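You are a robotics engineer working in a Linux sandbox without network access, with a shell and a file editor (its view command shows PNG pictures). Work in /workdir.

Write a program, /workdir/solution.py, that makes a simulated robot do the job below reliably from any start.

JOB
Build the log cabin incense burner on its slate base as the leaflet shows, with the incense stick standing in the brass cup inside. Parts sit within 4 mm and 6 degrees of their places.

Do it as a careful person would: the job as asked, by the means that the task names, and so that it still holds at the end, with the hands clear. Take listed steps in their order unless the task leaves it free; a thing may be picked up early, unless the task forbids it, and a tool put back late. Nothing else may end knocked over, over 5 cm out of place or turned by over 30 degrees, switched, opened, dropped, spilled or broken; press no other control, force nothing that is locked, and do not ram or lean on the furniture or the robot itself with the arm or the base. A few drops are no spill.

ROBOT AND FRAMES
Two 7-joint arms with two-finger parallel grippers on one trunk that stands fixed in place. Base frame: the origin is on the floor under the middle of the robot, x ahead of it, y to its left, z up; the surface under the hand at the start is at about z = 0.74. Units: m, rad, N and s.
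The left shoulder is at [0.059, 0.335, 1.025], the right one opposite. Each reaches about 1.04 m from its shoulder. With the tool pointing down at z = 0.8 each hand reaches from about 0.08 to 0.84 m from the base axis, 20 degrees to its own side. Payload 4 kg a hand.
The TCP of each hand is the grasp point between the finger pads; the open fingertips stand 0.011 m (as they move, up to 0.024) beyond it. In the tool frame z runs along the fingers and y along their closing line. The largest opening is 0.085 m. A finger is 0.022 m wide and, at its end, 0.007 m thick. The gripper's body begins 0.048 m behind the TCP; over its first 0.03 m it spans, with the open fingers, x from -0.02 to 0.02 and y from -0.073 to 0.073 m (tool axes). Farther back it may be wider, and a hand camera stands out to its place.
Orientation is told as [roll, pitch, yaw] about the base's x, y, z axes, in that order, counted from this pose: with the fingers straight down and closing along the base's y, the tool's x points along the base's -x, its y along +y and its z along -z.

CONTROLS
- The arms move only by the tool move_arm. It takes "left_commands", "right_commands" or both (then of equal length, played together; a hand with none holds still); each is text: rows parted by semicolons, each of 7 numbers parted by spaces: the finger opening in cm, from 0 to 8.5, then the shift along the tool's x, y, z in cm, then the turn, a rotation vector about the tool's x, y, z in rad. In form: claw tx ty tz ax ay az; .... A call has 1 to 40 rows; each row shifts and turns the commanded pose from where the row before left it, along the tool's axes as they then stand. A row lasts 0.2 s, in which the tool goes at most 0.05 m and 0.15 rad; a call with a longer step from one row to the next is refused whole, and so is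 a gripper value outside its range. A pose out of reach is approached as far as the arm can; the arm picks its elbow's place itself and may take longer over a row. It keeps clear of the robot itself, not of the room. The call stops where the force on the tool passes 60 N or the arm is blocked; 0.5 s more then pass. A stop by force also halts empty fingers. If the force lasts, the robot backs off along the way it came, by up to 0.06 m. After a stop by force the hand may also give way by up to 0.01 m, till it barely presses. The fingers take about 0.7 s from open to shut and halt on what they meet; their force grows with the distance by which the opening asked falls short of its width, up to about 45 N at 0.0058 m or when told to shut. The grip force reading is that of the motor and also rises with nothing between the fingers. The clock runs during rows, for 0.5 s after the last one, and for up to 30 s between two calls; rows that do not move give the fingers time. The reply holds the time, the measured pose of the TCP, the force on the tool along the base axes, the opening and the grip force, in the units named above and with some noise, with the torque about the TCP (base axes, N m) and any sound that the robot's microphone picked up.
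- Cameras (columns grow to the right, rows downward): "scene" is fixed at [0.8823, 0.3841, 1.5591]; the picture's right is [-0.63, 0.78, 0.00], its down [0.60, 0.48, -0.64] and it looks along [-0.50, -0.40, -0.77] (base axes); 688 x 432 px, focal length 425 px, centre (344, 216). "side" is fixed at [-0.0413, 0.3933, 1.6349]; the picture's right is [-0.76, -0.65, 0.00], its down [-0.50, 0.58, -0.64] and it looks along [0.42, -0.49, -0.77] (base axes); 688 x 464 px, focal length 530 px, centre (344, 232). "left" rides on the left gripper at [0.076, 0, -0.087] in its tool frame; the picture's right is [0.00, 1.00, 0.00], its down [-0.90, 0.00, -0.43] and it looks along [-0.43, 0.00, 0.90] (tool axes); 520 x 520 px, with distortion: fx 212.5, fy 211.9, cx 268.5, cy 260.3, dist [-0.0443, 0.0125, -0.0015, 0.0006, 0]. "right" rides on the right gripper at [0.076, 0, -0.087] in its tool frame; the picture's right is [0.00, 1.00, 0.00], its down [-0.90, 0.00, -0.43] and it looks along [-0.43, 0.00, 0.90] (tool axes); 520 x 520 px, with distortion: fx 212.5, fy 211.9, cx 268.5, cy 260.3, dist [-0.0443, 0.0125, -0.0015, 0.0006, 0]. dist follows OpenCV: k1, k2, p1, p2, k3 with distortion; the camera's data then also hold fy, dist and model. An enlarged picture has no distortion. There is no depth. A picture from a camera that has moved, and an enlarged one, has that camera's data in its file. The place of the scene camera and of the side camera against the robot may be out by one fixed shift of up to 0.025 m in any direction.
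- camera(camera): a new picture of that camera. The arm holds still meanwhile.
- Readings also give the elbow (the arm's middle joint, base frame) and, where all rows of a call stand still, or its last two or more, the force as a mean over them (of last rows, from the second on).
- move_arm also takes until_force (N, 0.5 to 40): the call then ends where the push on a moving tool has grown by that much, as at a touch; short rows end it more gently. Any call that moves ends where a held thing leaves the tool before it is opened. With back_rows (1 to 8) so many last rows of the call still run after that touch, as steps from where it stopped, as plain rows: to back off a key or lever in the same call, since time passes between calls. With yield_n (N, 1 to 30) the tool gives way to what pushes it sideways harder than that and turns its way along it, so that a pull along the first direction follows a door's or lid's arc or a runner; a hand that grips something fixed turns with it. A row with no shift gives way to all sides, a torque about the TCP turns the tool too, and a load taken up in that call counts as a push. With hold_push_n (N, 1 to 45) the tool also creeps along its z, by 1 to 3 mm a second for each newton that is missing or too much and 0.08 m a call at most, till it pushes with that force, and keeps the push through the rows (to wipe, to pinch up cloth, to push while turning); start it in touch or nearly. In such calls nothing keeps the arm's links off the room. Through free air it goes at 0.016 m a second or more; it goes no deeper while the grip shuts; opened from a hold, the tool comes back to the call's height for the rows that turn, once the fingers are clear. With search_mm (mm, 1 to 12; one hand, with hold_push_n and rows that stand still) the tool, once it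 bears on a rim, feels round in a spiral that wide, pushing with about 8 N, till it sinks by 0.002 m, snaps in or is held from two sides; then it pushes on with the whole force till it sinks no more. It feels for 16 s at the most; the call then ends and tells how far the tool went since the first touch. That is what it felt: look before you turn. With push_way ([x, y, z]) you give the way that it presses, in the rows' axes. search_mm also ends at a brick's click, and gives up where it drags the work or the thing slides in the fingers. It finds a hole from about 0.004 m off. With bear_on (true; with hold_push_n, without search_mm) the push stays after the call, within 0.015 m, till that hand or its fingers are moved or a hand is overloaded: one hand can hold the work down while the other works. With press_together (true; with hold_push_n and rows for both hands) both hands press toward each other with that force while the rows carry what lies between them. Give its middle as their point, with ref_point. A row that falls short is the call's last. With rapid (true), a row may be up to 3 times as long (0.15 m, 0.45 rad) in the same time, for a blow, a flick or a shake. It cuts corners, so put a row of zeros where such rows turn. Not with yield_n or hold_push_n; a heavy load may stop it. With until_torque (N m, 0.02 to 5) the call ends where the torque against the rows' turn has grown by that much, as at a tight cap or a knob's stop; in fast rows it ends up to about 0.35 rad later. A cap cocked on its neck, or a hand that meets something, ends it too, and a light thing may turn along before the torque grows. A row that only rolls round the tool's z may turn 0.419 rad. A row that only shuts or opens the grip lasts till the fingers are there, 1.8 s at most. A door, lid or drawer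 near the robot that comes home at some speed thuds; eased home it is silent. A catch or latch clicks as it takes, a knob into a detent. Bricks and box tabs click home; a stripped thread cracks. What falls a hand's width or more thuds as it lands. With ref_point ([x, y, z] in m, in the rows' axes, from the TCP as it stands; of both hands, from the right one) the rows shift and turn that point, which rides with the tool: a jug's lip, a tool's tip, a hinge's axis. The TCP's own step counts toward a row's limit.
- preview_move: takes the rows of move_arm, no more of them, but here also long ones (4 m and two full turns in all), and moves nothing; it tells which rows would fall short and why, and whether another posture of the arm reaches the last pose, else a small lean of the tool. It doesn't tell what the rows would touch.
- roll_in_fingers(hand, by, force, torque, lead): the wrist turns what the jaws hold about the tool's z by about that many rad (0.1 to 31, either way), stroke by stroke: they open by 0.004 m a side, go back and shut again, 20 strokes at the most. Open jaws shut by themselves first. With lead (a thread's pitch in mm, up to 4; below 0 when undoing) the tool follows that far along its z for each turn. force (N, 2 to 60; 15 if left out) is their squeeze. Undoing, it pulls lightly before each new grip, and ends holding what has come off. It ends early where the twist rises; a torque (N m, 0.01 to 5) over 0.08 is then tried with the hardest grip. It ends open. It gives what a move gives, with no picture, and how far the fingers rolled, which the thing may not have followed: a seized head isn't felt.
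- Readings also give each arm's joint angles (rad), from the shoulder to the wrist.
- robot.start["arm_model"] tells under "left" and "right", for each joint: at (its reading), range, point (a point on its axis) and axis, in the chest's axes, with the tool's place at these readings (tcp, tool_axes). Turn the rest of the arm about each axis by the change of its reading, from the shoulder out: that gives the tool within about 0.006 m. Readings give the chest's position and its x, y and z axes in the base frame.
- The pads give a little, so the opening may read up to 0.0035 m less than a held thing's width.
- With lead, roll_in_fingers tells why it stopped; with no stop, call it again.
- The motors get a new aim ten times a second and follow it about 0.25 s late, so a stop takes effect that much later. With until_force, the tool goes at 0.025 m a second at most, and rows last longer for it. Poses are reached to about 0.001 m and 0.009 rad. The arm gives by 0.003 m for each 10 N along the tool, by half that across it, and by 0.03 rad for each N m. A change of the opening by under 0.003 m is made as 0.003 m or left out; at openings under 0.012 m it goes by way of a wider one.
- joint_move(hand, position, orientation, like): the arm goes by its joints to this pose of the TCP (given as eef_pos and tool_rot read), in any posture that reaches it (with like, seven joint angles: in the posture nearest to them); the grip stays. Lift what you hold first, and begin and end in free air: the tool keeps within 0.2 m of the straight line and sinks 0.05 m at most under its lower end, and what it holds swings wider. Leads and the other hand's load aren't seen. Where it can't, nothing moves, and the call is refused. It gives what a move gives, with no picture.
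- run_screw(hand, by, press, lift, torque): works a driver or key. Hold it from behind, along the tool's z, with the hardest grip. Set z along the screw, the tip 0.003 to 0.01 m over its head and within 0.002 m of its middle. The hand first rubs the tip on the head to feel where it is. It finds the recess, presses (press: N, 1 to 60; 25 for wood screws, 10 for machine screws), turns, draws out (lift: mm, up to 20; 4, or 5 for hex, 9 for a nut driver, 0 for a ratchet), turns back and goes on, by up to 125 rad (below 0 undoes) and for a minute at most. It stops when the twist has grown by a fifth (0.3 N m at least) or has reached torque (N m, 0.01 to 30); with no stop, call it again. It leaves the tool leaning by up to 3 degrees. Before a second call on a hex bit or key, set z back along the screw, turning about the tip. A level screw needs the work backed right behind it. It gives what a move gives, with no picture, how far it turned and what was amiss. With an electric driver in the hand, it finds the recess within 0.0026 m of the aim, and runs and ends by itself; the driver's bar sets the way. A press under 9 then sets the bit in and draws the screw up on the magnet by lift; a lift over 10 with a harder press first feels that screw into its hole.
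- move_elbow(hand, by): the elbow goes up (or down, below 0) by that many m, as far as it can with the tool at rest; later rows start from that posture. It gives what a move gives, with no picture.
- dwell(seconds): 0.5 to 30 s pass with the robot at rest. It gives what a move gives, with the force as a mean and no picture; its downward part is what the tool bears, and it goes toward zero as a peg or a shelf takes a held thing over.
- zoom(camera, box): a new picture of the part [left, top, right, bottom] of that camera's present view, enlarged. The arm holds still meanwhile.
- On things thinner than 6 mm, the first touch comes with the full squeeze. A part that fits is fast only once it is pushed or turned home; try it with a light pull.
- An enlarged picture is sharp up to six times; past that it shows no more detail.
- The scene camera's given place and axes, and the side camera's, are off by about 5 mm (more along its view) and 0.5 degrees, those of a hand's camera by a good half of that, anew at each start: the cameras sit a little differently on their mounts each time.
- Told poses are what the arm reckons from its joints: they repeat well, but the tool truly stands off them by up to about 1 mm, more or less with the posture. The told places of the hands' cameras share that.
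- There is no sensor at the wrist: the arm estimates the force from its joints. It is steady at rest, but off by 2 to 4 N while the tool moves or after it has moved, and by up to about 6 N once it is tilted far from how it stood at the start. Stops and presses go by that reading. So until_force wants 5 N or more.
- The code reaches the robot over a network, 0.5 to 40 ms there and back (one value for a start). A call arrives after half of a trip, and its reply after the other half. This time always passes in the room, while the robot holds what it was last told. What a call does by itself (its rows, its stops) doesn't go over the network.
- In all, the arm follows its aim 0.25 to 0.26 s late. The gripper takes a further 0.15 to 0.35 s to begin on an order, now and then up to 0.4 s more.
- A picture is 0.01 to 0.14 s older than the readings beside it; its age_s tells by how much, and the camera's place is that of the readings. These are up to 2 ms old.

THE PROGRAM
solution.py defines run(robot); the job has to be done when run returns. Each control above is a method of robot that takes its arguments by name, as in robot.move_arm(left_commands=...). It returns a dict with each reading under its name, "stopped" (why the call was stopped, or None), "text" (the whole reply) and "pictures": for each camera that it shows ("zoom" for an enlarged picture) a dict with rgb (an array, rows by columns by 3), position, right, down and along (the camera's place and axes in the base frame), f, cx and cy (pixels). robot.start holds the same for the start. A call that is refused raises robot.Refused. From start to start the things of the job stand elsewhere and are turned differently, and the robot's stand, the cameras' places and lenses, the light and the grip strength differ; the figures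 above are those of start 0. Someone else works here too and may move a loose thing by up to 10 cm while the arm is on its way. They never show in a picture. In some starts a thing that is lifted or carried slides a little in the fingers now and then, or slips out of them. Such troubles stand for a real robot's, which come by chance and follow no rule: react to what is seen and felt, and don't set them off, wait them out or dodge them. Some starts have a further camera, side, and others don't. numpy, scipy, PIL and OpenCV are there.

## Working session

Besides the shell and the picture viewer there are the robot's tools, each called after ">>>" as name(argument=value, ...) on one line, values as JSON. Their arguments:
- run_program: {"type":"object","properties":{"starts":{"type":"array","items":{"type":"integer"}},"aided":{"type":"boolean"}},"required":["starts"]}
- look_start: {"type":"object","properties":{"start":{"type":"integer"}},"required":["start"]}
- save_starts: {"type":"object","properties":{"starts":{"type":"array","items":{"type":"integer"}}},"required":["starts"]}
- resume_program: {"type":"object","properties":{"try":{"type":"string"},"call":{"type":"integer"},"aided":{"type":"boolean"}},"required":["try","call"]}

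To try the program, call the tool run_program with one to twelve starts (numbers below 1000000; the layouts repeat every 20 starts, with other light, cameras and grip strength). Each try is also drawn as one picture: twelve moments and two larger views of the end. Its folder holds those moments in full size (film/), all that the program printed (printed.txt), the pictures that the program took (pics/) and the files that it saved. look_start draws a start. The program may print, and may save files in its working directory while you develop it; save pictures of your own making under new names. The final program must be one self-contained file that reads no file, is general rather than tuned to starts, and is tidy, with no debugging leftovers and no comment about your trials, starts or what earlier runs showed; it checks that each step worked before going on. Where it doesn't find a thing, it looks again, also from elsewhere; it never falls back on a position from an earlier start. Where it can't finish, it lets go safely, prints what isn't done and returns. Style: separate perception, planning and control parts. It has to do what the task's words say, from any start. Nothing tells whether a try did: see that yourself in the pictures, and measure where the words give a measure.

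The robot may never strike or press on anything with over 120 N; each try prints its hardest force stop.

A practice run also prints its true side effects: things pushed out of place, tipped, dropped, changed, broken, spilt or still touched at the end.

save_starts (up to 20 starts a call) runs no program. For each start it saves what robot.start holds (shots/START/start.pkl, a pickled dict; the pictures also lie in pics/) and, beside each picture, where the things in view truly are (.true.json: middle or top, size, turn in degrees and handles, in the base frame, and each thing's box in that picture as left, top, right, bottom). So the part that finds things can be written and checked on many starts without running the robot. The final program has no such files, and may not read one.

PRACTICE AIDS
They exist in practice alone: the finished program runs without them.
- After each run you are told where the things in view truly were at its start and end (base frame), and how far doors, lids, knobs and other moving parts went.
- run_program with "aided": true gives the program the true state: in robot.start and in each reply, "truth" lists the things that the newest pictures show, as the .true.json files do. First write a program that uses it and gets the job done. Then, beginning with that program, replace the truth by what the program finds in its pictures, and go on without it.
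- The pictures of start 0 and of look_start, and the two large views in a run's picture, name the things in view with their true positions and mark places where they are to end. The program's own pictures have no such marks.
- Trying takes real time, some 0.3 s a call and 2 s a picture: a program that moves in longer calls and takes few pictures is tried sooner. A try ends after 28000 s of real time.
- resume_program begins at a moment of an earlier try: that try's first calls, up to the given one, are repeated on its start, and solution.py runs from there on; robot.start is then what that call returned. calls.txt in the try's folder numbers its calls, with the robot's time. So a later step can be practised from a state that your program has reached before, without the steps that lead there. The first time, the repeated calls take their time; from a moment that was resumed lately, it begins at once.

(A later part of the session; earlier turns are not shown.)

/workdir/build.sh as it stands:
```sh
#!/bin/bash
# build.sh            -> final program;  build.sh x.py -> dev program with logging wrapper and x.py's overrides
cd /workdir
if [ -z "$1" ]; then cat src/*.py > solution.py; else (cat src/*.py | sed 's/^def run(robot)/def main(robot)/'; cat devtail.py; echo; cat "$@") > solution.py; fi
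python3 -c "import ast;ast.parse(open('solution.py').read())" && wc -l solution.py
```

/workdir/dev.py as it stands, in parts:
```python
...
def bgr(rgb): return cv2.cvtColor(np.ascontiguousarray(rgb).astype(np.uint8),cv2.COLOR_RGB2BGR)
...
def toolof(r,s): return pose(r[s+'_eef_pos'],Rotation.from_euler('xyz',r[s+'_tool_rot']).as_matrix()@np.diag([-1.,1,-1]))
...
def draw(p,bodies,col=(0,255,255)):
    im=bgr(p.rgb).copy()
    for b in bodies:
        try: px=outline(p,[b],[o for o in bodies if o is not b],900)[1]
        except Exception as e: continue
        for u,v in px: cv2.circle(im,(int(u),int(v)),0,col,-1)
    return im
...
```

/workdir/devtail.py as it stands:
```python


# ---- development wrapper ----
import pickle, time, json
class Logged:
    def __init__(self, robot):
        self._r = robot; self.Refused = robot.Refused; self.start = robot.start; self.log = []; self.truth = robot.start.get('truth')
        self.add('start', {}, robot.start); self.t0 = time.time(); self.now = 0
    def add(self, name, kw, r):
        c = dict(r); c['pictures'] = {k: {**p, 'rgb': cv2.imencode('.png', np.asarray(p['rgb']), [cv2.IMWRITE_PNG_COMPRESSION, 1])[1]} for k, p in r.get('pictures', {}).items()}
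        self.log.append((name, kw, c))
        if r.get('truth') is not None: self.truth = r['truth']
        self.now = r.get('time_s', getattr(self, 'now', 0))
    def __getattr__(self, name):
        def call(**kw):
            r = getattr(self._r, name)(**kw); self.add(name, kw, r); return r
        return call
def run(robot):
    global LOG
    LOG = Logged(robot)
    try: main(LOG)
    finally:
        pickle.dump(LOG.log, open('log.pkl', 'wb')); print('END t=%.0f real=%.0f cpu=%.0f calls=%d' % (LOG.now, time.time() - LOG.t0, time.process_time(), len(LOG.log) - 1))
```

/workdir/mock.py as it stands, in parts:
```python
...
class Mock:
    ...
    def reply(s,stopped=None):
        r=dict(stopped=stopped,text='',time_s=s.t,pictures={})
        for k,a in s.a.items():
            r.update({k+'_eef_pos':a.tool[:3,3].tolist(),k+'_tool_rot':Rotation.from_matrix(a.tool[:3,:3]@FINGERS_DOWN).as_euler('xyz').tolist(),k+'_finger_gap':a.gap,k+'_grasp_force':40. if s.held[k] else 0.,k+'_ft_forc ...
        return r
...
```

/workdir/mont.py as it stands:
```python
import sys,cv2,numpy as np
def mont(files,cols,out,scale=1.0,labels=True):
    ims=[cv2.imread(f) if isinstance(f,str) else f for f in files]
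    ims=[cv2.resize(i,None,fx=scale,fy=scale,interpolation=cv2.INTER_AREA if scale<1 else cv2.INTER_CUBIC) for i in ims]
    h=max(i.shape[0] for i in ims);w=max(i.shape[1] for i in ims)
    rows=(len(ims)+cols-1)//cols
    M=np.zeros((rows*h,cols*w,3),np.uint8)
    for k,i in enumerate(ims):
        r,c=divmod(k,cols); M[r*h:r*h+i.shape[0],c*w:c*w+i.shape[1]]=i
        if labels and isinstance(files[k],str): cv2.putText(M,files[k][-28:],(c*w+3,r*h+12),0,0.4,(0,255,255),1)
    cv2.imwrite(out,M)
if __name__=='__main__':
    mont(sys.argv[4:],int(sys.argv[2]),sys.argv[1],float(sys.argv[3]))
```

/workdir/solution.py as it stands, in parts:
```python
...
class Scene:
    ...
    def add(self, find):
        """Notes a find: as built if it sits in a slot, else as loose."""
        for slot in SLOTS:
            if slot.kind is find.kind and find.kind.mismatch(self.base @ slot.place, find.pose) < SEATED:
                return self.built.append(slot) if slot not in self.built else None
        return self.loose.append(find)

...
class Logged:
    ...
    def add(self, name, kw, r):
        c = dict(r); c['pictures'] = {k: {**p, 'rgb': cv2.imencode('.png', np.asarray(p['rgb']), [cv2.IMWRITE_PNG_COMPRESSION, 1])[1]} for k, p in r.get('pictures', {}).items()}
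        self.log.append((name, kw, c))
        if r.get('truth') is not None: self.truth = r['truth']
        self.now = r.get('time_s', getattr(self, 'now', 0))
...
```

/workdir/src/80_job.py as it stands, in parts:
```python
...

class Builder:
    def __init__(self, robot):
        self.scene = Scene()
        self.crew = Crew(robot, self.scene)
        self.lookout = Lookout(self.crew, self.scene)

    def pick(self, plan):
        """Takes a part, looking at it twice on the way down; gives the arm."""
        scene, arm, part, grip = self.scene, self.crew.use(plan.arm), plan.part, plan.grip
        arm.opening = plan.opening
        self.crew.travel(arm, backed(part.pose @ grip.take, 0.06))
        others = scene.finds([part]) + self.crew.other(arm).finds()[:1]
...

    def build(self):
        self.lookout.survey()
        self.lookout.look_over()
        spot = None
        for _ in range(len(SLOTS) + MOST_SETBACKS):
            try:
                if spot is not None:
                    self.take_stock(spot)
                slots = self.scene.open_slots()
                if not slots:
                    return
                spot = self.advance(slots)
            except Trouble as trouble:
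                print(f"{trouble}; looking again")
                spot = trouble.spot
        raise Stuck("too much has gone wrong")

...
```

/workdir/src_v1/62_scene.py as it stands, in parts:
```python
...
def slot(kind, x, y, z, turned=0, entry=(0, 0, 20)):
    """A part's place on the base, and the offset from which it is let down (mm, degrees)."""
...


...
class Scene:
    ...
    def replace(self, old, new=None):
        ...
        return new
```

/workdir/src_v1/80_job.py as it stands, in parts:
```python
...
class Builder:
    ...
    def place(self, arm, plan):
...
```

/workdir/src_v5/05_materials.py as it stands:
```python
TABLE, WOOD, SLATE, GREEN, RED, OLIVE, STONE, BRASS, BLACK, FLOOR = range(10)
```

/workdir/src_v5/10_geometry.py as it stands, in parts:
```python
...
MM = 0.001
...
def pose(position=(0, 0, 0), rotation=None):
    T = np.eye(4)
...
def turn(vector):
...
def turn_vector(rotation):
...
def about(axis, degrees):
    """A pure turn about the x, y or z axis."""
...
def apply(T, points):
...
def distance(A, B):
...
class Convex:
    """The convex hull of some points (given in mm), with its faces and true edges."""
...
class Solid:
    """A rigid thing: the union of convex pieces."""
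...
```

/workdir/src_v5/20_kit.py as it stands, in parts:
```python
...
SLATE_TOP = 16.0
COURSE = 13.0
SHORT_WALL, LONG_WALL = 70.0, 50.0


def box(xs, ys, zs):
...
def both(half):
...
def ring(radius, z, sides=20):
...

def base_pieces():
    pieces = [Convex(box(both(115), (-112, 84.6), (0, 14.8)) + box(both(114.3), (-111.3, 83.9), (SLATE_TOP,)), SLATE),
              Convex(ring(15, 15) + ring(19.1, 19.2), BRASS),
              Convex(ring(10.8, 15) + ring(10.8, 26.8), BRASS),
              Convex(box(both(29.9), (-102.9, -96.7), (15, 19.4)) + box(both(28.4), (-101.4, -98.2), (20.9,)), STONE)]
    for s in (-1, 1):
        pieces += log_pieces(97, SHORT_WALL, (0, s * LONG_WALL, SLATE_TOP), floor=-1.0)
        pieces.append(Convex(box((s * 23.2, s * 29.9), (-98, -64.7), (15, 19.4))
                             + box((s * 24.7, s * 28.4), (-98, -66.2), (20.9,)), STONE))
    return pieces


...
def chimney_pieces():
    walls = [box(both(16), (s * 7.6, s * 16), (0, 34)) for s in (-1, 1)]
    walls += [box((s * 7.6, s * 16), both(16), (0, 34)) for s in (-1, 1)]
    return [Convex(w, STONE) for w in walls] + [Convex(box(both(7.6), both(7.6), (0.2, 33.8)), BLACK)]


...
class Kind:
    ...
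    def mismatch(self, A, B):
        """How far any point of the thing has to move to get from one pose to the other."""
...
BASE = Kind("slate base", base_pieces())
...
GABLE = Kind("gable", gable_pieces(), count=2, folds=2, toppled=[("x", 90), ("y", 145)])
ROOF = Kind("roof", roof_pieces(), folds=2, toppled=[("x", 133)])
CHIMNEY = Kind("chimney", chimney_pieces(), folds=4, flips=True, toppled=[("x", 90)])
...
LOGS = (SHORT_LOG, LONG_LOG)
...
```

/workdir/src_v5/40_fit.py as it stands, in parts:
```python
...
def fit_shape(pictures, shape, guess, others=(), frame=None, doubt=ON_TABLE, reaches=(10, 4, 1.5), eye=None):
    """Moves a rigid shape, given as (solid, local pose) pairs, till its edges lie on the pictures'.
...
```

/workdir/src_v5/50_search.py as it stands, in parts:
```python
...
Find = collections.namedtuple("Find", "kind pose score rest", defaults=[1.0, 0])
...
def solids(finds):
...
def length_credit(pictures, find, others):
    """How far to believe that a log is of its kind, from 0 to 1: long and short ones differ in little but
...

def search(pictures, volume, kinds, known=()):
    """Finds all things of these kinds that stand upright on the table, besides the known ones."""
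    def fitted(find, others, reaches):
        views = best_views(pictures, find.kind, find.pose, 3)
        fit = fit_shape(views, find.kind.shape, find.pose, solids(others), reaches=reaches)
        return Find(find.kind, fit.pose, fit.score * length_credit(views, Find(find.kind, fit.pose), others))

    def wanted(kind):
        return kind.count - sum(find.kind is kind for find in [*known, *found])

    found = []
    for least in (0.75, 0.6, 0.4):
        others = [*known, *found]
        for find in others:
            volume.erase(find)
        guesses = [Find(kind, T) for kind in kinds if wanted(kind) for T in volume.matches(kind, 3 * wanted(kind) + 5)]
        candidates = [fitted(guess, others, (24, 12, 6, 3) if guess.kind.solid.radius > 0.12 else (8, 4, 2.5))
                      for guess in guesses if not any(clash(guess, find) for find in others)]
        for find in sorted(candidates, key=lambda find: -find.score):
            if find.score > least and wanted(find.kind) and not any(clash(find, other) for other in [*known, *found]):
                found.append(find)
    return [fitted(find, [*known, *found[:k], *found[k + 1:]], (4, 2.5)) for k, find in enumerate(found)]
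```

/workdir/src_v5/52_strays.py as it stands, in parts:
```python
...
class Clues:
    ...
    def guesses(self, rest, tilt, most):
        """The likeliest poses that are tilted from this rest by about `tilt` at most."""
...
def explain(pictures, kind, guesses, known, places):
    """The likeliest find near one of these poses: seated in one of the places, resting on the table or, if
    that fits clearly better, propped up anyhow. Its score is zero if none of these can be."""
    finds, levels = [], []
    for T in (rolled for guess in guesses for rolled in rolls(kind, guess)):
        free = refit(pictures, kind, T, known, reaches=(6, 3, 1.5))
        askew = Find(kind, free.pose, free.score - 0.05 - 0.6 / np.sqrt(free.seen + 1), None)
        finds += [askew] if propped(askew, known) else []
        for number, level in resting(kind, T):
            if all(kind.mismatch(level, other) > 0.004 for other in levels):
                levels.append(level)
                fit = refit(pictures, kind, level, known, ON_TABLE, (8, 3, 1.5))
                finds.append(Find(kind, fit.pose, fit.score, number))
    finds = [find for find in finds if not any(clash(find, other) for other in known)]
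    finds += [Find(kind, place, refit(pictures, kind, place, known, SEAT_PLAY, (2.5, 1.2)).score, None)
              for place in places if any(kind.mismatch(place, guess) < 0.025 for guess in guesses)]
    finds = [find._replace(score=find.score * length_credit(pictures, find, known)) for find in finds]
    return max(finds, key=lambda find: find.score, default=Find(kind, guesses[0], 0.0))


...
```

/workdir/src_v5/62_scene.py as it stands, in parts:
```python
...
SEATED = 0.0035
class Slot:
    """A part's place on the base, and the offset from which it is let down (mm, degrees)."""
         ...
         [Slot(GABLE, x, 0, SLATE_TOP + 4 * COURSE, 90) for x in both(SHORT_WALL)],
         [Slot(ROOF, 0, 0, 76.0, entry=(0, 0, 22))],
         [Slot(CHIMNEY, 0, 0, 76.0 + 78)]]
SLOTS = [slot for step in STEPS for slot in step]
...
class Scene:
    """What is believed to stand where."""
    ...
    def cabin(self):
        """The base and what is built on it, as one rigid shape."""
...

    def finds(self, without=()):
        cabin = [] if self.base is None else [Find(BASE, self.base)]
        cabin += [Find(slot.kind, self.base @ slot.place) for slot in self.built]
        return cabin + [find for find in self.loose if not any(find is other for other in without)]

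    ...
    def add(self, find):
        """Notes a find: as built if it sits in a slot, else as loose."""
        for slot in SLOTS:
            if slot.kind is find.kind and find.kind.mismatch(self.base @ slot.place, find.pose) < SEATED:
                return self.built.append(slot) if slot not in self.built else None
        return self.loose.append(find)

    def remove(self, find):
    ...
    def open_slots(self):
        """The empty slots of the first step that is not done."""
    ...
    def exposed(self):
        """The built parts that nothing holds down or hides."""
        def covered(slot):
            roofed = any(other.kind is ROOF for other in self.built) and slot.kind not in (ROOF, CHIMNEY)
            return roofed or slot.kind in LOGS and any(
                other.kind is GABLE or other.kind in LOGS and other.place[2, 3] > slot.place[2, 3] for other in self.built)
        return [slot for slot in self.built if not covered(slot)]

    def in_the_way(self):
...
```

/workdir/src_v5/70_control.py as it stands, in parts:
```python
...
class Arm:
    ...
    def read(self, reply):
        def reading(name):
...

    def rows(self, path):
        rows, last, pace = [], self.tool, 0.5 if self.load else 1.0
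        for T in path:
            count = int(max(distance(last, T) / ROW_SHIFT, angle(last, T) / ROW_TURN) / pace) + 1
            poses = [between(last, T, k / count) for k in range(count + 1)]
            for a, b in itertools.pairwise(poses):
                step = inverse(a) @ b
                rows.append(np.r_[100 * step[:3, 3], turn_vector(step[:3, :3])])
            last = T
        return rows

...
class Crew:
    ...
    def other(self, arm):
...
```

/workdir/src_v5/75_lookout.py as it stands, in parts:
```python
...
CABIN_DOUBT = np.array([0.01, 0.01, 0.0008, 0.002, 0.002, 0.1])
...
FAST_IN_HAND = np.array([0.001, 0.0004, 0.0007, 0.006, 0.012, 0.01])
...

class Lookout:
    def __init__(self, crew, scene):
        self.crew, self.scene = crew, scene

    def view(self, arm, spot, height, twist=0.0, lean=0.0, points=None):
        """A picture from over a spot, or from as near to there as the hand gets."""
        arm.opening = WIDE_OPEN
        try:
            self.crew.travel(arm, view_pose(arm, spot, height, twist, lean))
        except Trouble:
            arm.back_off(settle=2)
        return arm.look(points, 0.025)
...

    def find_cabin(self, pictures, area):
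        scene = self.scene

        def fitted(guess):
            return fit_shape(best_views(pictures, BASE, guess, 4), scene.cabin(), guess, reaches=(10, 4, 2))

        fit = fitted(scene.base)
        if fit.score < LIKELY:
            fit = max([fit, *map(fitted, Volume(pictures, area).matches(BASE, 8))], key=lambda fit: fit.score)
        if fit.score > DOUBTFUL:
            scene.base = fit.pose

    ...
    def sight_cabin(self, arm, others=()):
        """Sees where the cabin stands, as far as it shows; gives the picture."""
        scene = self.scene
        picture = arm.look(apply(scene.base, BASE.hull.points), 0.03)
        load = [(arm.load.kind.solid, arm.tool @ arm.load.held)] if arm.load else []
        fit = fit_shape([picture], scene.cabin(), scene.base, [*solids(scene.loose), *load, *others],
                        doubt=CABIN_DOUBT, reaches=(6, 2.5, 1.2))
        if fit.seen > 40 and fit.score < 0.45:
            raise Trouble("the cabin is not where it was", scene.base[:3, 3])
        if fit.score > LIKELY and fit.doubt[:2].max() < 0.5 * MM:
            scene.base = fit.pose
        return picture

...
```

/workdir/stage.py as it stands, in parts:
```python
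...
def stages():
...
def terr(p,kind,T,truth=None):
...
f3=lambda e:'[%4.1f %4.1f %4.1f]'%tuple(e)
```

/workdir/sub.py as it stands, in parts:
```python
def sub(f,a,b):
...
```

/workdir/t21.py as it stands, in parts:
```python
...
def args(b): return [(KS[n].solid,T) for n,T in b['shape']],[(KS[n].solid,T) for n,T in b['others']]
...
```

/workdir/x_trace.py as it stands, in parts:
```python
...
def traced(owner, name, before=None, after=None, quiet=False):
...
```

```bash
cd /workdir && export OMP_NUM_THREADS=1 && cat > t47.py <<'E'
from stage import *
R=[]
for run,pic,calls,raw in stages():
    after=calls('explain chimney'); after=[a for a in after if a-5 in calls('sight_load chim')][-1]
    hand=[c for c in calls('sight_load chimney') if c<after][-1]; q=pic(hand); p=pic(hand+1)
    base=[f for f in p.truth if f.kind is BASE][0].pose; base[2,3]=0.74
    t=[f for f in q.truth if f.kind is CHIMNEY][0].pose
    row=[]
    for z in (76,75):
        SLOTS[12].place[2,3]=z*MM; sc=Scene(); sc.base=base; sc.built=SLOTS[:13]
        d=fit_shape([q],CHIMNEY.shape,t,solids(sc.finds()),pose(q.tool[:3,3],q.tool[:3,:3]),FAST_IN_HAND,(2.5,1.2)); ch=terr(q,CHIMNEY,d.pose)
        load=[(CHIMNEY.solid,d.pose)]; peg=lambda B:B@SLOTS[12].place
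        a=fit_shape([p],sc.cabin(),base,load,doubt=CABIN_DOUBT,reaches=(6,2.5,1.2)); row.append(terr(p,ROOF,peg(a.pose))-ch)
    b=fit_shape([p],[(ROOF.solid,SLOTS[12].place)],base,load+solids(sc.finds()[:-1]),doubt=CABIN_DOUBT,reaches=(6,2.5,1.2)); row.append(terr(p,ROOF,peg(b.pose))-ch)
    row.append(ch); R.append(row)
    print(run,'z76',f3(row[0]),'z75',f3(row[1]),'n%d'%a.seen,'roof only',f3(row[2]),'n%d s%.2f'%(b.seen,b.score),np.round(b.doubt[:2]*1000,2),'chim',f3(ch),flush=True)
    if len(R) in(4,6): cv2.imwrite('/tmp/c%d.png'%len(R),np.hstack([draw(q,load),draw(p,[(ROOF.solid,peg(b.pose))]+load)]))
print(np.mean(R,0).round(2),np.std(R,0).round(2))
cv2.imwrite('/tmp/m.png',np.vstack([cv2.imread('/tmp/c4.png'),cv2.imread('/tmp/c6.png')]))
E
python3 t47.py
```

```text
012_start1 z76 [ 0.8 -1.0  2.1] z75 [ 1.2 -0.7  1.1] n79 roof only [ 0.9 -0.7  0.9] n218 s0.96 [0.12 0.11] chim [-1.6  0.4 -0.7]
012_start13 z76 [ 2.1 -0.1  0.2] z75 [ 2.1 -0.1  0.2] n31 roof only [ 2.1 -0.1  0.3] n263 s0.96 [0.09 0.16] chim [-2.1 -0.4  0.4]
012_start14 z76 [ 1.7  0.3  0.3] z75 [ 1.7  0.2  0.2] n35 roof only [ 1.7  0.2  0.3] n257 s0.98 [0.09 0.16] chim [-1.9  0.6  0.0]
012_start15 z76 [ 0.4  0.3  0.8] z75 [ 0.4  0.3  0.7] n32 roof only [ 0.4  0.3  0.8] n266 s0.96 [0.16 0.09] chim [ 0.2  0.1 -0.3]
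012_start16 z76 [ 0.4  0.2  0.4] z75 [ 0.4  0.1  0.2] n17 roof only [ 0.6  0.1  0.1] n154 s0.97 [0.12 0.11] chim [-0.6 -0.7 -0.6]
012_start17 z76 [ 1.0  0.0  1.2] z75 [ 1.0  0.0  1.1] n41 roof only [ 1.0  0.0  1.1] n261 s0.97 [0.15 0.11] chim [-0.8 -0.2 -1.7]
012_start18 z76 [ 0.7  0.2  1.4] z75 [ 0.8  0.2  1.3] n34 roof only [ 0.7  0.2  1.4] n263 s0.95 [0.09 0.16] chim [-0.3  1.1 -1.1]
012_start19 z76 [-0.2 -0.2  0.7] z75 [-0.2 -0.2  0.7] n43 roof only [-0.1 -0.2  0.7] n311 s0.95 [0.09 0.16] chim [-0.4  0.2 -1.5]
014_start21 z76 [ 1.2 -0.8  0.2] z75 [ 1.2 -0.7  0.2] n53 roof only [ 1.1 -0.7  0.2] n292 s0.97 [0.16 0.09] chim [-0.3  0.1 -0.0]
014_start24 z76 [ 1.1  0.2  0.6] z75 [ 1.0  0.1  0.6] n31 roof only [ 1.1  0.2  0.6] n261 s0.97 [0.09 0.16] chim [-1.0 -0.2 -0.8]
014_start27 z76 [ 1.0  0.7  0.2] z75 [ 1.0  0.7  0.1] n41 roof only [ 1.0  0.6  0.1] n310 s0.97 [0.16 0.09] chim [-2.6 -0.8  0.2]
014_start29 z76 [ 1.3  0.1  0.9] z75 [ 1.3  0.1  0.9] n40 roof only [ 1.3  0.1  0.9] n312 s0.95 [0.09 0.16] chim [-1.0  0.3 -1.3]
014_start32 z76 [ 1.6  0.3  0.4] z75 [ 1.6  0.3  0.4] n29 roof only [ 1.6  0.3  0.3] n215 s0.95 [0.12 0.13] chim [-0.0 -0.1 -1.6]
[[ 1.01  0.01  0.73]
 [ 1.04  0.02  0.59]
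 [ 1.03  0.02  0.58]
 [-0.96  0.03 -0.69]] [[0.59 0.44 0.55]
 [0.57 0.39 0.41]
 [0.55 0.39 0.41]
 [0.82 0.49 0.68]]
```

View /tmp/m.png

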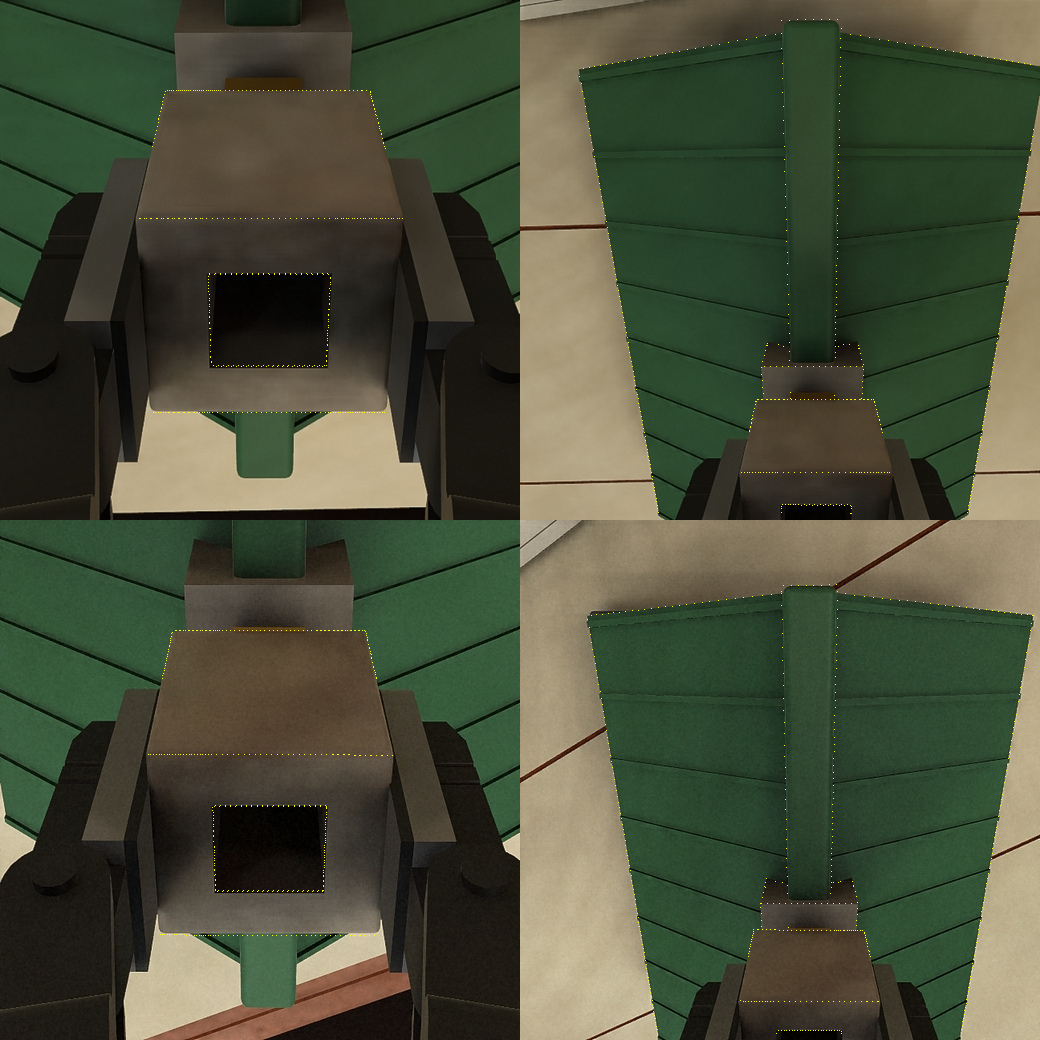

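```bash
cd /workdir && export OMP_NUM_THREADS=1 && cat > t48.py <<'E'
from stage import *
def chim(r,hole=7.6,bev=0):
    arc=[(16-r+r*np.cos(a),16-r+r*np.sin(a)) for a in np.radians((0,30,60,90))]
    wall=[(s*x,y,z) for s in(-1,1) for x,y in arc+[(16,hole)] for z in(0,34)]
    return Solid([Convex(apply(about('z',90*k),wall),STONE) for k in range(4)]+[Convex(box(both(hole),both(hole),(0.2,33.8)),BLACK)])
V=[(0.01,7.6),(1,7.6),(1.5,7.6),(2,7.6),(1.5,7.4),(1.5,7.8)]; S=[chim(*v) for v in V]; R=[]; Sc=[]; ims=[]
for run,pic,calls,raw in stages():
    after=calls('explain chimney'); after=[a for a in after if a-5 in calls('sight_load chim')][-1]
    hand=[c for c in calls('sight_load chimney') if c<after][-1]; q=pic(hand); p=pic(hand+1)
    base=[f for f in p.truth if f.kind is BASE][0].pose; base[2,3]=0.74
    t=[f for f in q.truth if f.kind is CHIMNEY][0].pose
    SLOTS[12].place[2,3]=75*MM; sc=Scene(); sc.base=base; sc.built=SLOTS[:13]
    b=fit_shape([p],[(ROOF.solid,SLOTS[12].place)],base,[(CHIMNEY.solid,t)]+solids(sc.finds()[:-1]),doubt=CABIN_DOUBT,reaches=(6,2.5,1.2)); rf=terr(p,ROOF,b.pose@SLOTS[12].place)
    fs=[fit_shape([q],[(s,np.eye(4))],t,solids(sc.finds()),pose(q.tool[:3,3],q.tool[:3,:3]),FAST_IN_HAND,(2.5,1.2,1.2)) for s in S]
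    R.append([rf-terr(q,CHIMNEY,f.pose) for f in fs]); Sc.append([f.score for f in fs])
    if len(ims)<2 and len(R) in(2,6): ims.append(cv2.resize(bgr(q.rgb)[180:440,110:430],None,fx=2,fy=2,interpolation=cv2.INTER_CUBIC))
for v,m,s,c in zip(V,np.mean(R,0),np.std(R,0),np.mean(Sc,0)): print(v,m.round(2),s.round(2),c.round(3))
cv2.imwrite('/tmp/m.png',np.clip(np.hstack(ims)*1.6,0,255).astype(np.uint8))
E
python3 t48.py
```

```text
(0.01, 7.6) [1.03 0.02 0.58] [0.55 0.39 0.4 ] 0.959
(1, 7.6) [0.7  0.02 0.25] [0.58 0.39 0.38] 0.958
(1.5, 7.6) [0.51 0.01 0.05] [0.63 0.39 0.37] 0.959
(2, 7.6) [ 0.27 -0.01 -0.17] [0.68 0.38 0.36] 0.958
(1.5, 7.4) [ 0.33  0.01 -0.17] [0.62 0.38 0.37] 0.959
(1.5, 7.8) [0.74 0.   0.36] [0.62 0.39 0.37] 0.958
```

View /tmp/m.png

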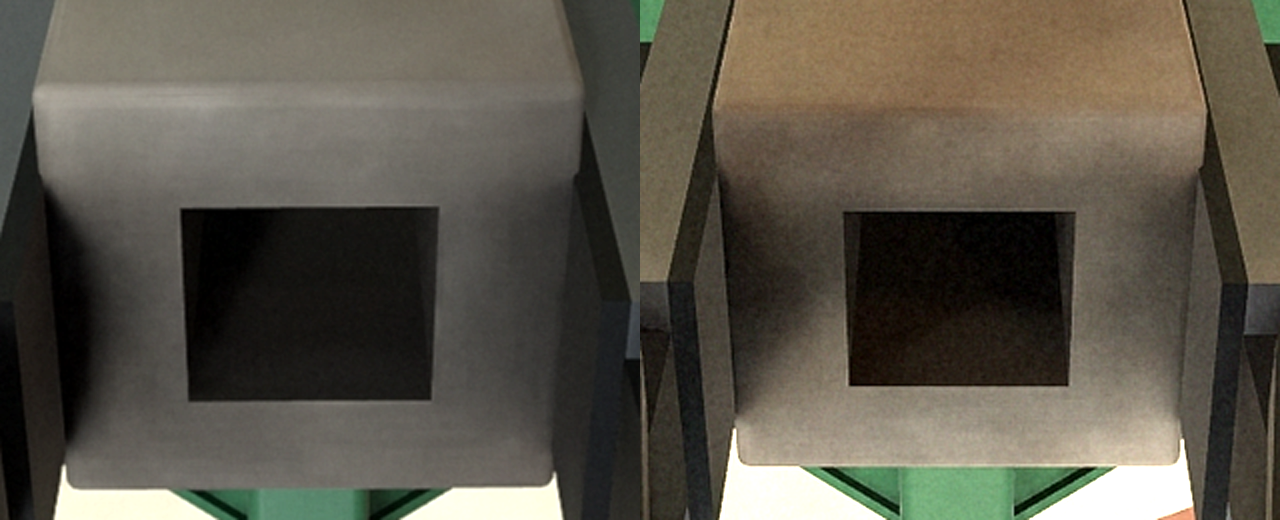

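```bash
cd /workdir && export OMP_NUM_THREADS=1 && python3 - <<'E'
s=open('t48.py').read()
a=s.index('def chim'); b=s.index('V=[')
s=s[:a]+'''def chim(r,hole=7.6):
    def sec(z,inset): return [(s*(16-r+(r-inset)*np.cos(a)),16-r+(r-inset)*np.sin(a),z) for s in(-1,1) for a in np.radians((0,30,60,90))]+[(s*(16-inset),hole,z) for s in(-1,1)]
    wall=sum([sec(z,r*(1-np.cos(a))) for a in np.radians((0,30,60,90)) for z in (r-r*np.sin(a),34-r+r*np.sin(a))],[])
    return Solid([Convex(apply(about('z',90*k),wall),STONE) for k in range(4)]+[Convex(box(both(hole),both(hole),(0.2,33.8)),BLACK)])
'''+s[b:]
s=s.replace('V=[(0.01,7.6),(1,7.6),(1.5,7.6),(2,7.6),(1.5,7.4),(1.5,7.8)]','V=[(.7,7.6),(1,7.6),(1.3,7.6),(1.6,7.6),(1,7.4),(1,7.5),(1.3,7.5)]')
open('t49.py','w').write(s)
E
python3 t49.py
```

```text
(0.7, 7.6) [ 0.37  0.02 -0.25] [0.54 0.39 0.38] 0.959
(1, 7.6) [ 0.07  0.02 -0.63] [0.54 0.39 0.38] 0.958
(1.3, 7.6) [-0.23  0.02 -1.  ] [0.54 0.39 0.39] 0.955
(1.6, 7.6) [-0.54  0.02 -1.39] [0.54 0.39 0.4 ] 0.954
(1, 7.4) [-0.11  0.02 -0.88] [0.54 0.38 0.39] 0.959
(1, 7.5) [-0.03  0.02 -0.76] [0.54 0.39 0.38] 0.956
(1.3, 7.5) [-0.33  0.02 -1.15] [0.54 0.39 0.39] 0.957
```

```bash
cd /workdir && export OMP_NUM_THREADS=1 && cat > t50.py <<'E'
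from dev import *
D=[]
for d in sorted(glob.glob('runs/012_*')):
    L=pickle.load(open(d+'/log.pkl','rb')); last=L[0][2]; prev={}
    for n,k,r in L[1:]:
        if n=='move_arm':
            for s in('left','right'):
                if s+'_commands' in k:
                    rows=np.array([[float(x) for x in row.split()] for row in k[s+'_commands'].split(';')]); T=T0=toolof(last,s)
                    for q in rows: T=T@pose(q[1:4]/100,turn(q[4:]))
                    E=toolof(r,s); e=(E[:3,3]-T[:3,3])*1000; w=turn_vector(E[:3,:3]@T[:3,:3].T)*1000
                    if not r['stopped'] and np.linalg.norm(e)<5:
                        D.append((distance(T0,T),'until_force' in k,r[s+'_grasp_force']>12,*e,*prev.get(s,np.zeros(3)),*w,(T[2,3]-T0[2,3])))
                    prev[s]=e
        if 'time_s' in r: last=r
D=np.array(D,float); np.save('/tmp/resid.npy',D)
for lo,hi in((-1,1e-6),(1e-6,.012),(.012,.03),(.03,.08),(.08,9)):
  for uf in(0,1):
    m=(D[:,0]>lo)&(D[:,0]<=hi)&(D[:,1]==uf)
    if m.sum()>3: print(lo,hi,'uf',uf,m.sum(),'mean',D[m,3:6].mean(0).round(2),'sd',D[m,3:6].std(0).round(2),'corr prev',[round(np.corrcoef(D[m,3+j],D[m,6+j])[0,1],2) for j in range(3)],'rot sd',D[m,9:12].std(0).round(1))
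E
python3 t50.py
```

```text
-1 1e-06 uf 0 231 mean [-0.04  0.01 -0.24] sd [0.22 0.19 0.77] corr prev [np.float64(-0.3), np.float64(-0.41), np.float64(-0.78)] rot sd [2.4 2.4 2. ]
0.012 0.03 uf 0 36 mean [-0.02  0.27 -0.26] sd [0.41 0.38 0.74] corr prev [np.float64(-0.3), np.float64(-0.14), np.float64(-0.66)] rot sd [2.8 3.  2.8]
0.012 0.03 uf 1 199 mean [ 0.11 -0.04  0.45] sd [0.41 0.38 0.79] corr prev [np.float64(-0.43), np.float64(-0.51), np.float64(-0.16)] rot sd [3.1 3.1 3.2]
0.03 0.08 uf 0 323 mean [-0.04 -0.04  0.02] sd [0.43 0.42 0.46] corr prev [np.float64(-0.0), np.float64(0.04), np.float64(-0.28)] rot sd [2.3 2.4 2.6]
0.03 0.08 uf 1 33 mean [ 0.07  0.01 -0.17] sd [0.37 0.39 0.42] corr prev [np.float64(-0.23), np.float64(-0.46), np.float64(-0.66)] rot sd [2.3 2.8 3.1]
0.08 9 uf 0 527 mean [-0.01  0.01 -0.03] sd [0.81 0.66 0.8 ] corr prev [np.float64(-0.1), np.float64(-0.21), np.float64(-0.16)] rot sd [3.1 3.1 3.2]
```

```bash
cd /workdir && export OMP_NUM_THREADS=1 && python3 - <<'E'
from sub import sub
sub('20_kit.py','''    walls = [box(both(16), (s * 7.6, s * 16), (0, 34)) for s in (-1, 1)]
    walls += [box((s * 7.6, s * 16), both(16), (0, 34)) for s in (-1, 1)]
    return [Convex(w, STONE) for w in walls] + [Convex(box(both(7.6), both(7.6), (0.2, 33.8)), BLACK)]
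''','''    """A block with rounded edges, as four walls round its dark flue."""
    ball = np.vstack([ring(0.9 * np.cos(a), 0.9 * np.sin(a), 12) for a in np.radians(range(-90, 91, 30))])
    block = np.vstack([corner + ball for corner in np.array(box(both(15.1), both(15.1), (0.9, 33.1)))])
    wall = np.maximum(block, (-16, 7.6, 0))
    walls = [Convex(apply(about("z", heading), wall), STONE) for heading in range(0, 360, 90)]
    return [*walls, Convex(box(both(7.6), both(7.6), (0.2, 33.8)), BLACK)]
''')
sub('62_scene.py','''         [Slot(ROOF, 0, 0, 76.0, entry=(0, 0, 22))],
         [Slot(CHIMNEY, 0, 0, 76.0 + 78)]]''','''         [Slot(ROOF, 0, 0, EAVES, entry=(0, 0, 22))],
         [Slot(CHIMNEY, 0, 0, EAVES + 78)]]''')
sub('20_kit.py','''COURSE = 13.0
''','''COURSE = 13.0
EAVES = 75.0
''')
sub('62_scene.py','''    def finds(self, without=()):
''','''    def guide(self):
        """That much of the cabin by which the next part is aimed. The roof can slide along its ridge, so it is
        aimed by the slate alone, and the chimney by the roof alone."""
        kinds = [slot.kind for slot in self.open_slots()]
        if ROOF in kinds:
            return BASE.shape
        return [(solid, place) for solid, place in self.cabin() if solid is ROOF.solid or CHIMNEY not in kinds]

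    def finds(self, without=()):
''')
sub('75_lookout.py','''        fit = fit_shape([picture], scene.cabin(), scene.base, [*solids(scene.loose), *load, *others],
                        doubt=CABIN_DOUBT, reaches=(6, 2.5, 1.2))
''','''        guide = scene.guide()
        rest = [(solid, scene.base @ place) for solid, place in scene.cabin() if solid not in dict(guide)]
        fit = fit_shape([picture], guide, scene.base, [*rest, *solids(scene.loose), *load, *others],
                        doubt=CABIN_DOUBT, reaches=(6, 2.5, 1.2))
''')
E
cat > t51.py <<'E'
from stage import *
print(len(CHIMNEY.skin),CHIMNEY.solid.planes.shape,len(CHIMNEY.hull.points),CHIMNEY.solid.low,CHIMNEY.solid.high)
R=[]
for run,pic,calls,raw in stages():
    after=calls('explain chimney'); after=[a for a in after if a-5 in calls('sight_load chim')][-1]
    hand=[c for c in calls('sight_load chimney') if c<after][-1]; q=pic(hand); p=pic(hand+1); z=pic(after)
    base=[f for f in p.truth if f.kind is BASE][0].pose; base[2,3]=0.74
    t=[f for f in q.truth if f.kind is CHIMNEY][0].pose
    sc=Scene(); sc.base=base; sc.built=SLOTS[:13]
    b=fit_shape([p],sc.guide(),base,[(CHIMNEY.solid,t)]+solids(sc.finds()[:-1]),doubt=CABIN_DOUBT,reaches=(6,2.5,1.2)); rf=terr(p,ROOF,b.pose@SLOTS[12].place)
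    t0=time.time(); f=fit_shape([q],CHIMNEY.shape,t,solids(sc.finds()),pose(q.tool[:3,3],q.tool[:3,:3]),FAST_IN_HAND,(2.5,1.2)); t0=time.time()-t0
    R.append(rf-terr(q,CHIMNEY,f.pose))
    pre=[c for c in calls('fit_with_ret chimney') if c not in calls('sight_load chim')][-2:]; E=[]
    for c in pre:
        u=pic(c); tt=[f for f in u.truth if f.kind is CHIMNEY][0].pose; g=fit_shape([u],CHIMNEY.shape,tt,reaches=(7,3,1.2)); E.append(f3(terr(u,CHIMNEY,g.pose))+' s%.2f'%g.score)
    print(run,f3(R[-1]),'s%.2f n%d %.2fs'%(f.score,f.seen,t0),'roof s%.2f'%b.score,*E)
print(np.mean(R,0).round(2),np.std(R,0).round(2))
E
python3 t51.py
```

```text
362 (5, 66, 4) 104 [-0.016 -0.016  0.   ] [0.016 0.016 0.034]
012_start1 [-0.0 -0.7 -0.2] s0.97 n323 0.08s roof s0.96 [-1.1  1.0  0.1] s0.97 [-0.6  0.7  0.5] s0.99
012_start13 [ 1.2 -0.1 -0.8] s0.98 n324 0.09s roof s0.96 [ 0.2 -0.5  0.1] s0.99 [-0.2 -0.7  0.5] s0.98
012_start14 [ 0.9  0.2 -0.8] s0.98 n322 0.09s roof s0.98 [-0.9  0.4  0.3] s0.97 [-1.0  0.7  0.5] s0.98
012_start15 [-0.4  0.4 -0.3] s0.88 n301 0.09s roof s0.96 [ 0.1 -0.3  0.3] s0.98 [-0.1 -0.7  0.6] s0.97
012_start16 [ 0.1  0.1 -1.0] s0.97 n313 0.10s roof s0.97 [-0.6  0.6 -0.1] s0.99 [-0.5  0.4  0.2] s0.99
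012_start17 [ 0.2  0.0 -0.0] s0.94 n286 0.09s roof s0.97 [ 1.2 -0.4 -0.1] s0.99 [ 0.5 -0.1 -0.0] s0.98
012_start18 [-0.1  0.2  0.3] s0.95 n315 0.09s roof s0.95 [ 0.5  0.8 -0.0] s0.94 [ 0.7  1.0  0.0] s0.85
012_start19 [-1.0 -0.2 -0.4] s0.95 n315 0.09s roof s0.95 [-0.1  0.5 -0.1] s0.98 [ 0.1  0.6 -0.1] s0.96
014_start21 [ 0.2 -0.8 -0.5] s0.98 n255 0.07s roof s0.97 [ 1.0 -0.6  0.1] s0.99 [ 0.9 -0.8  0.4] s0.88
014_start24 [ 0.2  0.2 -0.5] s0.99 n317 0.08s roof s0.97 [ 0.5  0.3  0.1] s0.99 [ 0.4  0.8 -0.0] s0.99Traceback (most recent call last):
  File "/workdir/t51.py", line 15, in <module>
    u=pic(c); tt=[f for f in u.truth if f.kind is CHIMNEY][0].pose; g=fit_shape([u],CHIMNEY.shape,tt,reaches=(7,3,1.2)); E.append(f3(terr(u,CHIMNEY,g.pose))+' s%.2f'%g.score)
                 ~~~~~~~~~~~~~~~~~~~~~~~~~~~~~~~~~~~~~~~~~^^^
IndexError: list index out of range
```

```bash
cd /workdir && export OMP_NUM_THREADS=1 && ./build.sh && python3 - <<'E'
import ast,re,collections
src=open('solution.py').read(); t=ast.parse(src)
names=collections.Counter(re.findall(r'[A-Za-z_]\w*',src))
defs=set()
for n in ast.walk(t):
    if isinstance(n,(ast.FunctionDef,ast.ClassDef)): defs.add(n.name)
    if isinstance(n,ast.Name) and isinstance(n.ctx,ast.Store): defs.add(n.id)
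    if isinstance(n,ast.Attribute) and isinstance(n.ctx,ast.Store): defs.add(n.attr)
    if isinstance(n,ast.alias): defs.add(n.asname or n.name)
    if isinstance(n,ast.arg): defs.add(n.arg)
print('once:',[d for d in defs if names[d]==1])
for f in ast.walk(t):
    if isinstance(f,ast.FunctionDef):
        loads={n.id for n in ast.walk(f) if isinstance(n,ast.Name) and isinstance(n.ctx,ast.Load)}
        st={n.id for n in ast.walk(f) if isinstance(n,ast.Name) and isinstance(n.ctx,ast.Store)}|{a.arg for a in f.args.args}
        if st-loads-{'_','self'}: print(f.name,st-loads-{'_','self'})
print('no doc:',[n.name for n in ast.walk(t) if isinstance(n,(ast.FunctionDef,ast.ClassDef)) and not ast.get_docstring(n) and n.end_lineno-n.lineno>7])
E
awk 'length>120{print FILENAME": "FNR": "$0}' src/*.py; grep -n "squeeze\|\.force\|\.told" src/*.py | cut -c1-140
```

```text
2100 solution.py
once: ['squeeze', 'force']
in_one_go {'arm'}
anyhow {'arm'}
no doc: ['base_pieces', 'Lookout', 'Builder', 'run', '__init__', '__init__', '__init__', '__init__', '__init__', 'surcharge', 'surcharge', '__init__', 'read', 'rows', 'find_cabin', 'build', 'agreement']
src/50_search.py: 159:         if any((np.abs(points[10, :2] - p.eye.table.mean(0)) > np.ptp(p.eye.table, axis=0) / 2).any() for p in pictures):
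src/52_strays.py: 130:     finds = [Find(kind, fit.pose, fit.score * length_credit(pictures, Find(kind, fit.pose), known), None) for fit in fits]
src/62_scene.py: 100:                 other.kind is GABLE or other.kind in LOGS and other.place[2, 3] > slot.place[2, 3] for other in self.built)
src/30_pictures.py:79:        self.told = camera_pose(data)
src/30_pictures.py:82:        self.tool = self.told @ inverse(eye.mount)
src/30_pictures.py:87:        return self.told @ self.eye.correction()
src/70_control.py:46:        self.told = tool_reading(reply, self.side)
src/70_control.py:47:        self.tool = shifted(self.told, self.eye.offset)
src/70_control.py:48:        self.gap, self.squeeze = reading("finger_gap"), reading("grasp_force")
src/70_control.py:49:        self.force = np.array(reading("ft_force"))
src/70_control.py:133:        self.eye.compare(data, self.told)
```

```bash
cd /workdir && export OMP_NUM_THREADS=1 && python3 - <<'E'
from sub import sub
sub('70_control.py','''        self.gap, self.squeeze = reading("finger_gap"), reading("grasp_force")
        self.force = np.array(reading("ft_force"))
''','''        self.gap = reading("finger_gap")
''')
sub('70_control.py','''    def rows(self, path):
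''','''    def rows(self, path):
        """The steps, in the tool's own axes, that lead along the poses; they are shorter with a load."""
''')
sub('50_search.py','''        if any((np.abs(points[10, :2] - p.eye.table.mean(0)) > np.ptp(p.eye.table, axis=0) / 2).any() for p in pictures):
            credit = 0.8
''','''        tip = apply(find.pose, (end * (find.kind.solid.high[0] - 0.012), 0, 0))[:2]
        if any((tip < picture.eye.table[0]).any() or (tip > picture.eye.table[1]).any() for picture in pictures):
            credit = 0.8
''')
sub('52_strays.py','''    finds = [Find(kind, fit.pose, fit.score * length_credit(pictures, Find(kind, fit.pose), known), None) for fit in fits]
    return sorted(finds, key=lambda find: -find.score)
''','''    finds = credited(pictures, [Find(kind, fit.pose, fit.score, None) for fit in fits], known)
    return sorted(finds, key=lambda find: -find.score)
''')
sub('52_strays.py','''    finds = [find._replace(score=find.score * length_credit(pictures, find, known)) for find in finds]
    return max(finds, key=lambda find: find.score, default=Find(kind, guesses[0], 0.0))
''','''    return max(credited(pictures, finds, known), key=lambda find: find.score, default=Find(kind, guesses[0], 0.0))
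''')
sub('50_search.py','''def search(pictures, volume, kinds, known=()):
''','''def credited(pictures, finds, others):
    return [find._replace(score=find.score * length_credit(pictures, find, others)) for find in finds]


def search(pictures, volume, kinds, known=()):
''')
sub('50_search.py','''        return Find(find.kind, fit.pose, fit.score * length_credit(views, Find(find.kind, fit.pose), others))
''','''        return credited(views, [Find(find.kind, fit.pose, fit.score)], others)[0]
''')
sub('62_scene.py','''        def covered(slot):
            roofed = any(other.kind is ROOF for other in self.built) and slot.kind not in (ROOF, CHIMNEY)
            return roofed or slot.kind in LOGS and any(
                other.kind is GABLE or other.kind in LOGS and other.place[2, 3] > slot.place[2, 3] for other in self.built)
        return [slot for slot in self.built if not covered(slot)]
''','''        def covers(upper, lower):
            if upper.kind is ROOF:
                return lower.kind not in (ROOF, CHIMNEY)
            higher = upper.kind is GABLE or upper.kind in LOGS and upper.place[2, 3] > lower.place[2, 3]
            return higher and lower.kind in LOGS
        return [slot for slot in self.built if not any(covers(other, slot) for other in self.built)]
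''')
sub('62_scene.py','''        for slot in SLOTS:
            if slot.kind is find.kind and find.kind.mismatch(self.base @ slot.place, find.pose) < SEATED:
                return self.built.append(slot) if slot not in self.built else None
        return self.loose.append(find)
''','''        seats = [slot for slot in SLOTS
                 if slot.kind is find.kind and find.kind.mismatch(self.base @ slot.place, find.pose) < SEATED]
        if not seats:
            self.loose.append(find)
        elif seats[0] not in self.built:
            self.built.append(seats[0])
''')
sub('62_scene.py','''        """That much of the cabin by which the next part is aimed. The roof can slide along its ridge, so it is
        aimed by the slate alone, and the chimney by the roof alone."""
        kinds = [slot.kind for slot in self.open_slots()]
        if ROOF in kinds:
            return BASE.shape
        return [(solid, place) for solid, place in self.cabin() if solid is ROOF.solid or CHIMNEY not in kinds]
''','''        """The shape by which the next part is aimed, and the rest of the cabin. As the roof can slide along
        its ridge, it is aimed by the slate alone, and the chimney by the roof alone."""
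        cabin, kinds = self.cabin(), [slot.kind for slot in self.open_slots()]
        only = BASE if ROOF in kinds else ROOF if CHIMNEY in kinds else None
        if only is None:
            return cabin, []
        return ([piece for piece in cabin if piece[0] is only.solid],
                [piece for piece in cabin if piece[0] is not only.solid])
''')
sub('75_lookout.py','''        guide = scene.guide()
        rest = [(solid, scene.base @ place) for solid, place in scene.cabin() if solid not in dict(guide)]
        fit = fit_shape([picture], guide, scene.base, [*rest, *solids(scene.loose), *load, *others],
                        doubt=CABIN_DOUBT, reaches=(6, 2.5, 1.2))
''','''        guide, rest = scene.guide()
        others = [*others, *load, *solids(scene.loose), *((solid, scene.base @ place) for solid, place in rest)]
        fit = fit_shape([picture], guide, scene.base, others, doubt=CABIN_DOUBT, reaches=(6, 2.5, 1.2))
''')
sub('75_lookout.py','''class Lookout:
''','''class Lookout:
    """Decides from where to look, takes the pictures, and notes in the scene what they show."""

''')
sub('75_lookout.py','''    def find_cabin(self, pictures, area):
''','''    def find_cabin(self, pictures, area):
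        """Fits the cabin where it is believed to be and, if it does not show there, searches the area."""
''')
sub('80_job.py','''class Builder:
''','''class Builder:
    """Builds the cabin part by part, in the leaflet's order, and mends what goes wrong on the way."""

''')
sub('80_job.py','''    def build(self):
''','''    def build(self):
        """Surveys the table and goes on step by step till every slot is filled."""
''')
sub('20_kit.py','''def base_pieces():
''','''def base_pieces():
    """The slate with the brass cup at its origin, the two half logs, and the kerb round the doorway's place."""
''')
s=open('x_trace.py').read()
s+='''
traced(Arm, 'read', after=lambda r, dt, s, reply: vars(s).update(squeeze=reply[s.side + '_grasp_force'], force=np.array(reply[s.side + '_ft_force'])))
'''
open('x_trace.py','w').write(s)
E
awk 'length>120{print FILENAME": "FNR": "$0}' src/*.py; ./build.sh x_trace.py && (time timeout 560 python3 mock.py 2) 2>&1 | tail -8
```

```text
2201 solution.py
placed roof err 0.3 0.1
placed chimney err 0.4 0.1
the cabin is built
END t=328 real=149 cpu=150 calls=297

real	2m30.870s
user	2m4.820s
sys	0m25.045s
```

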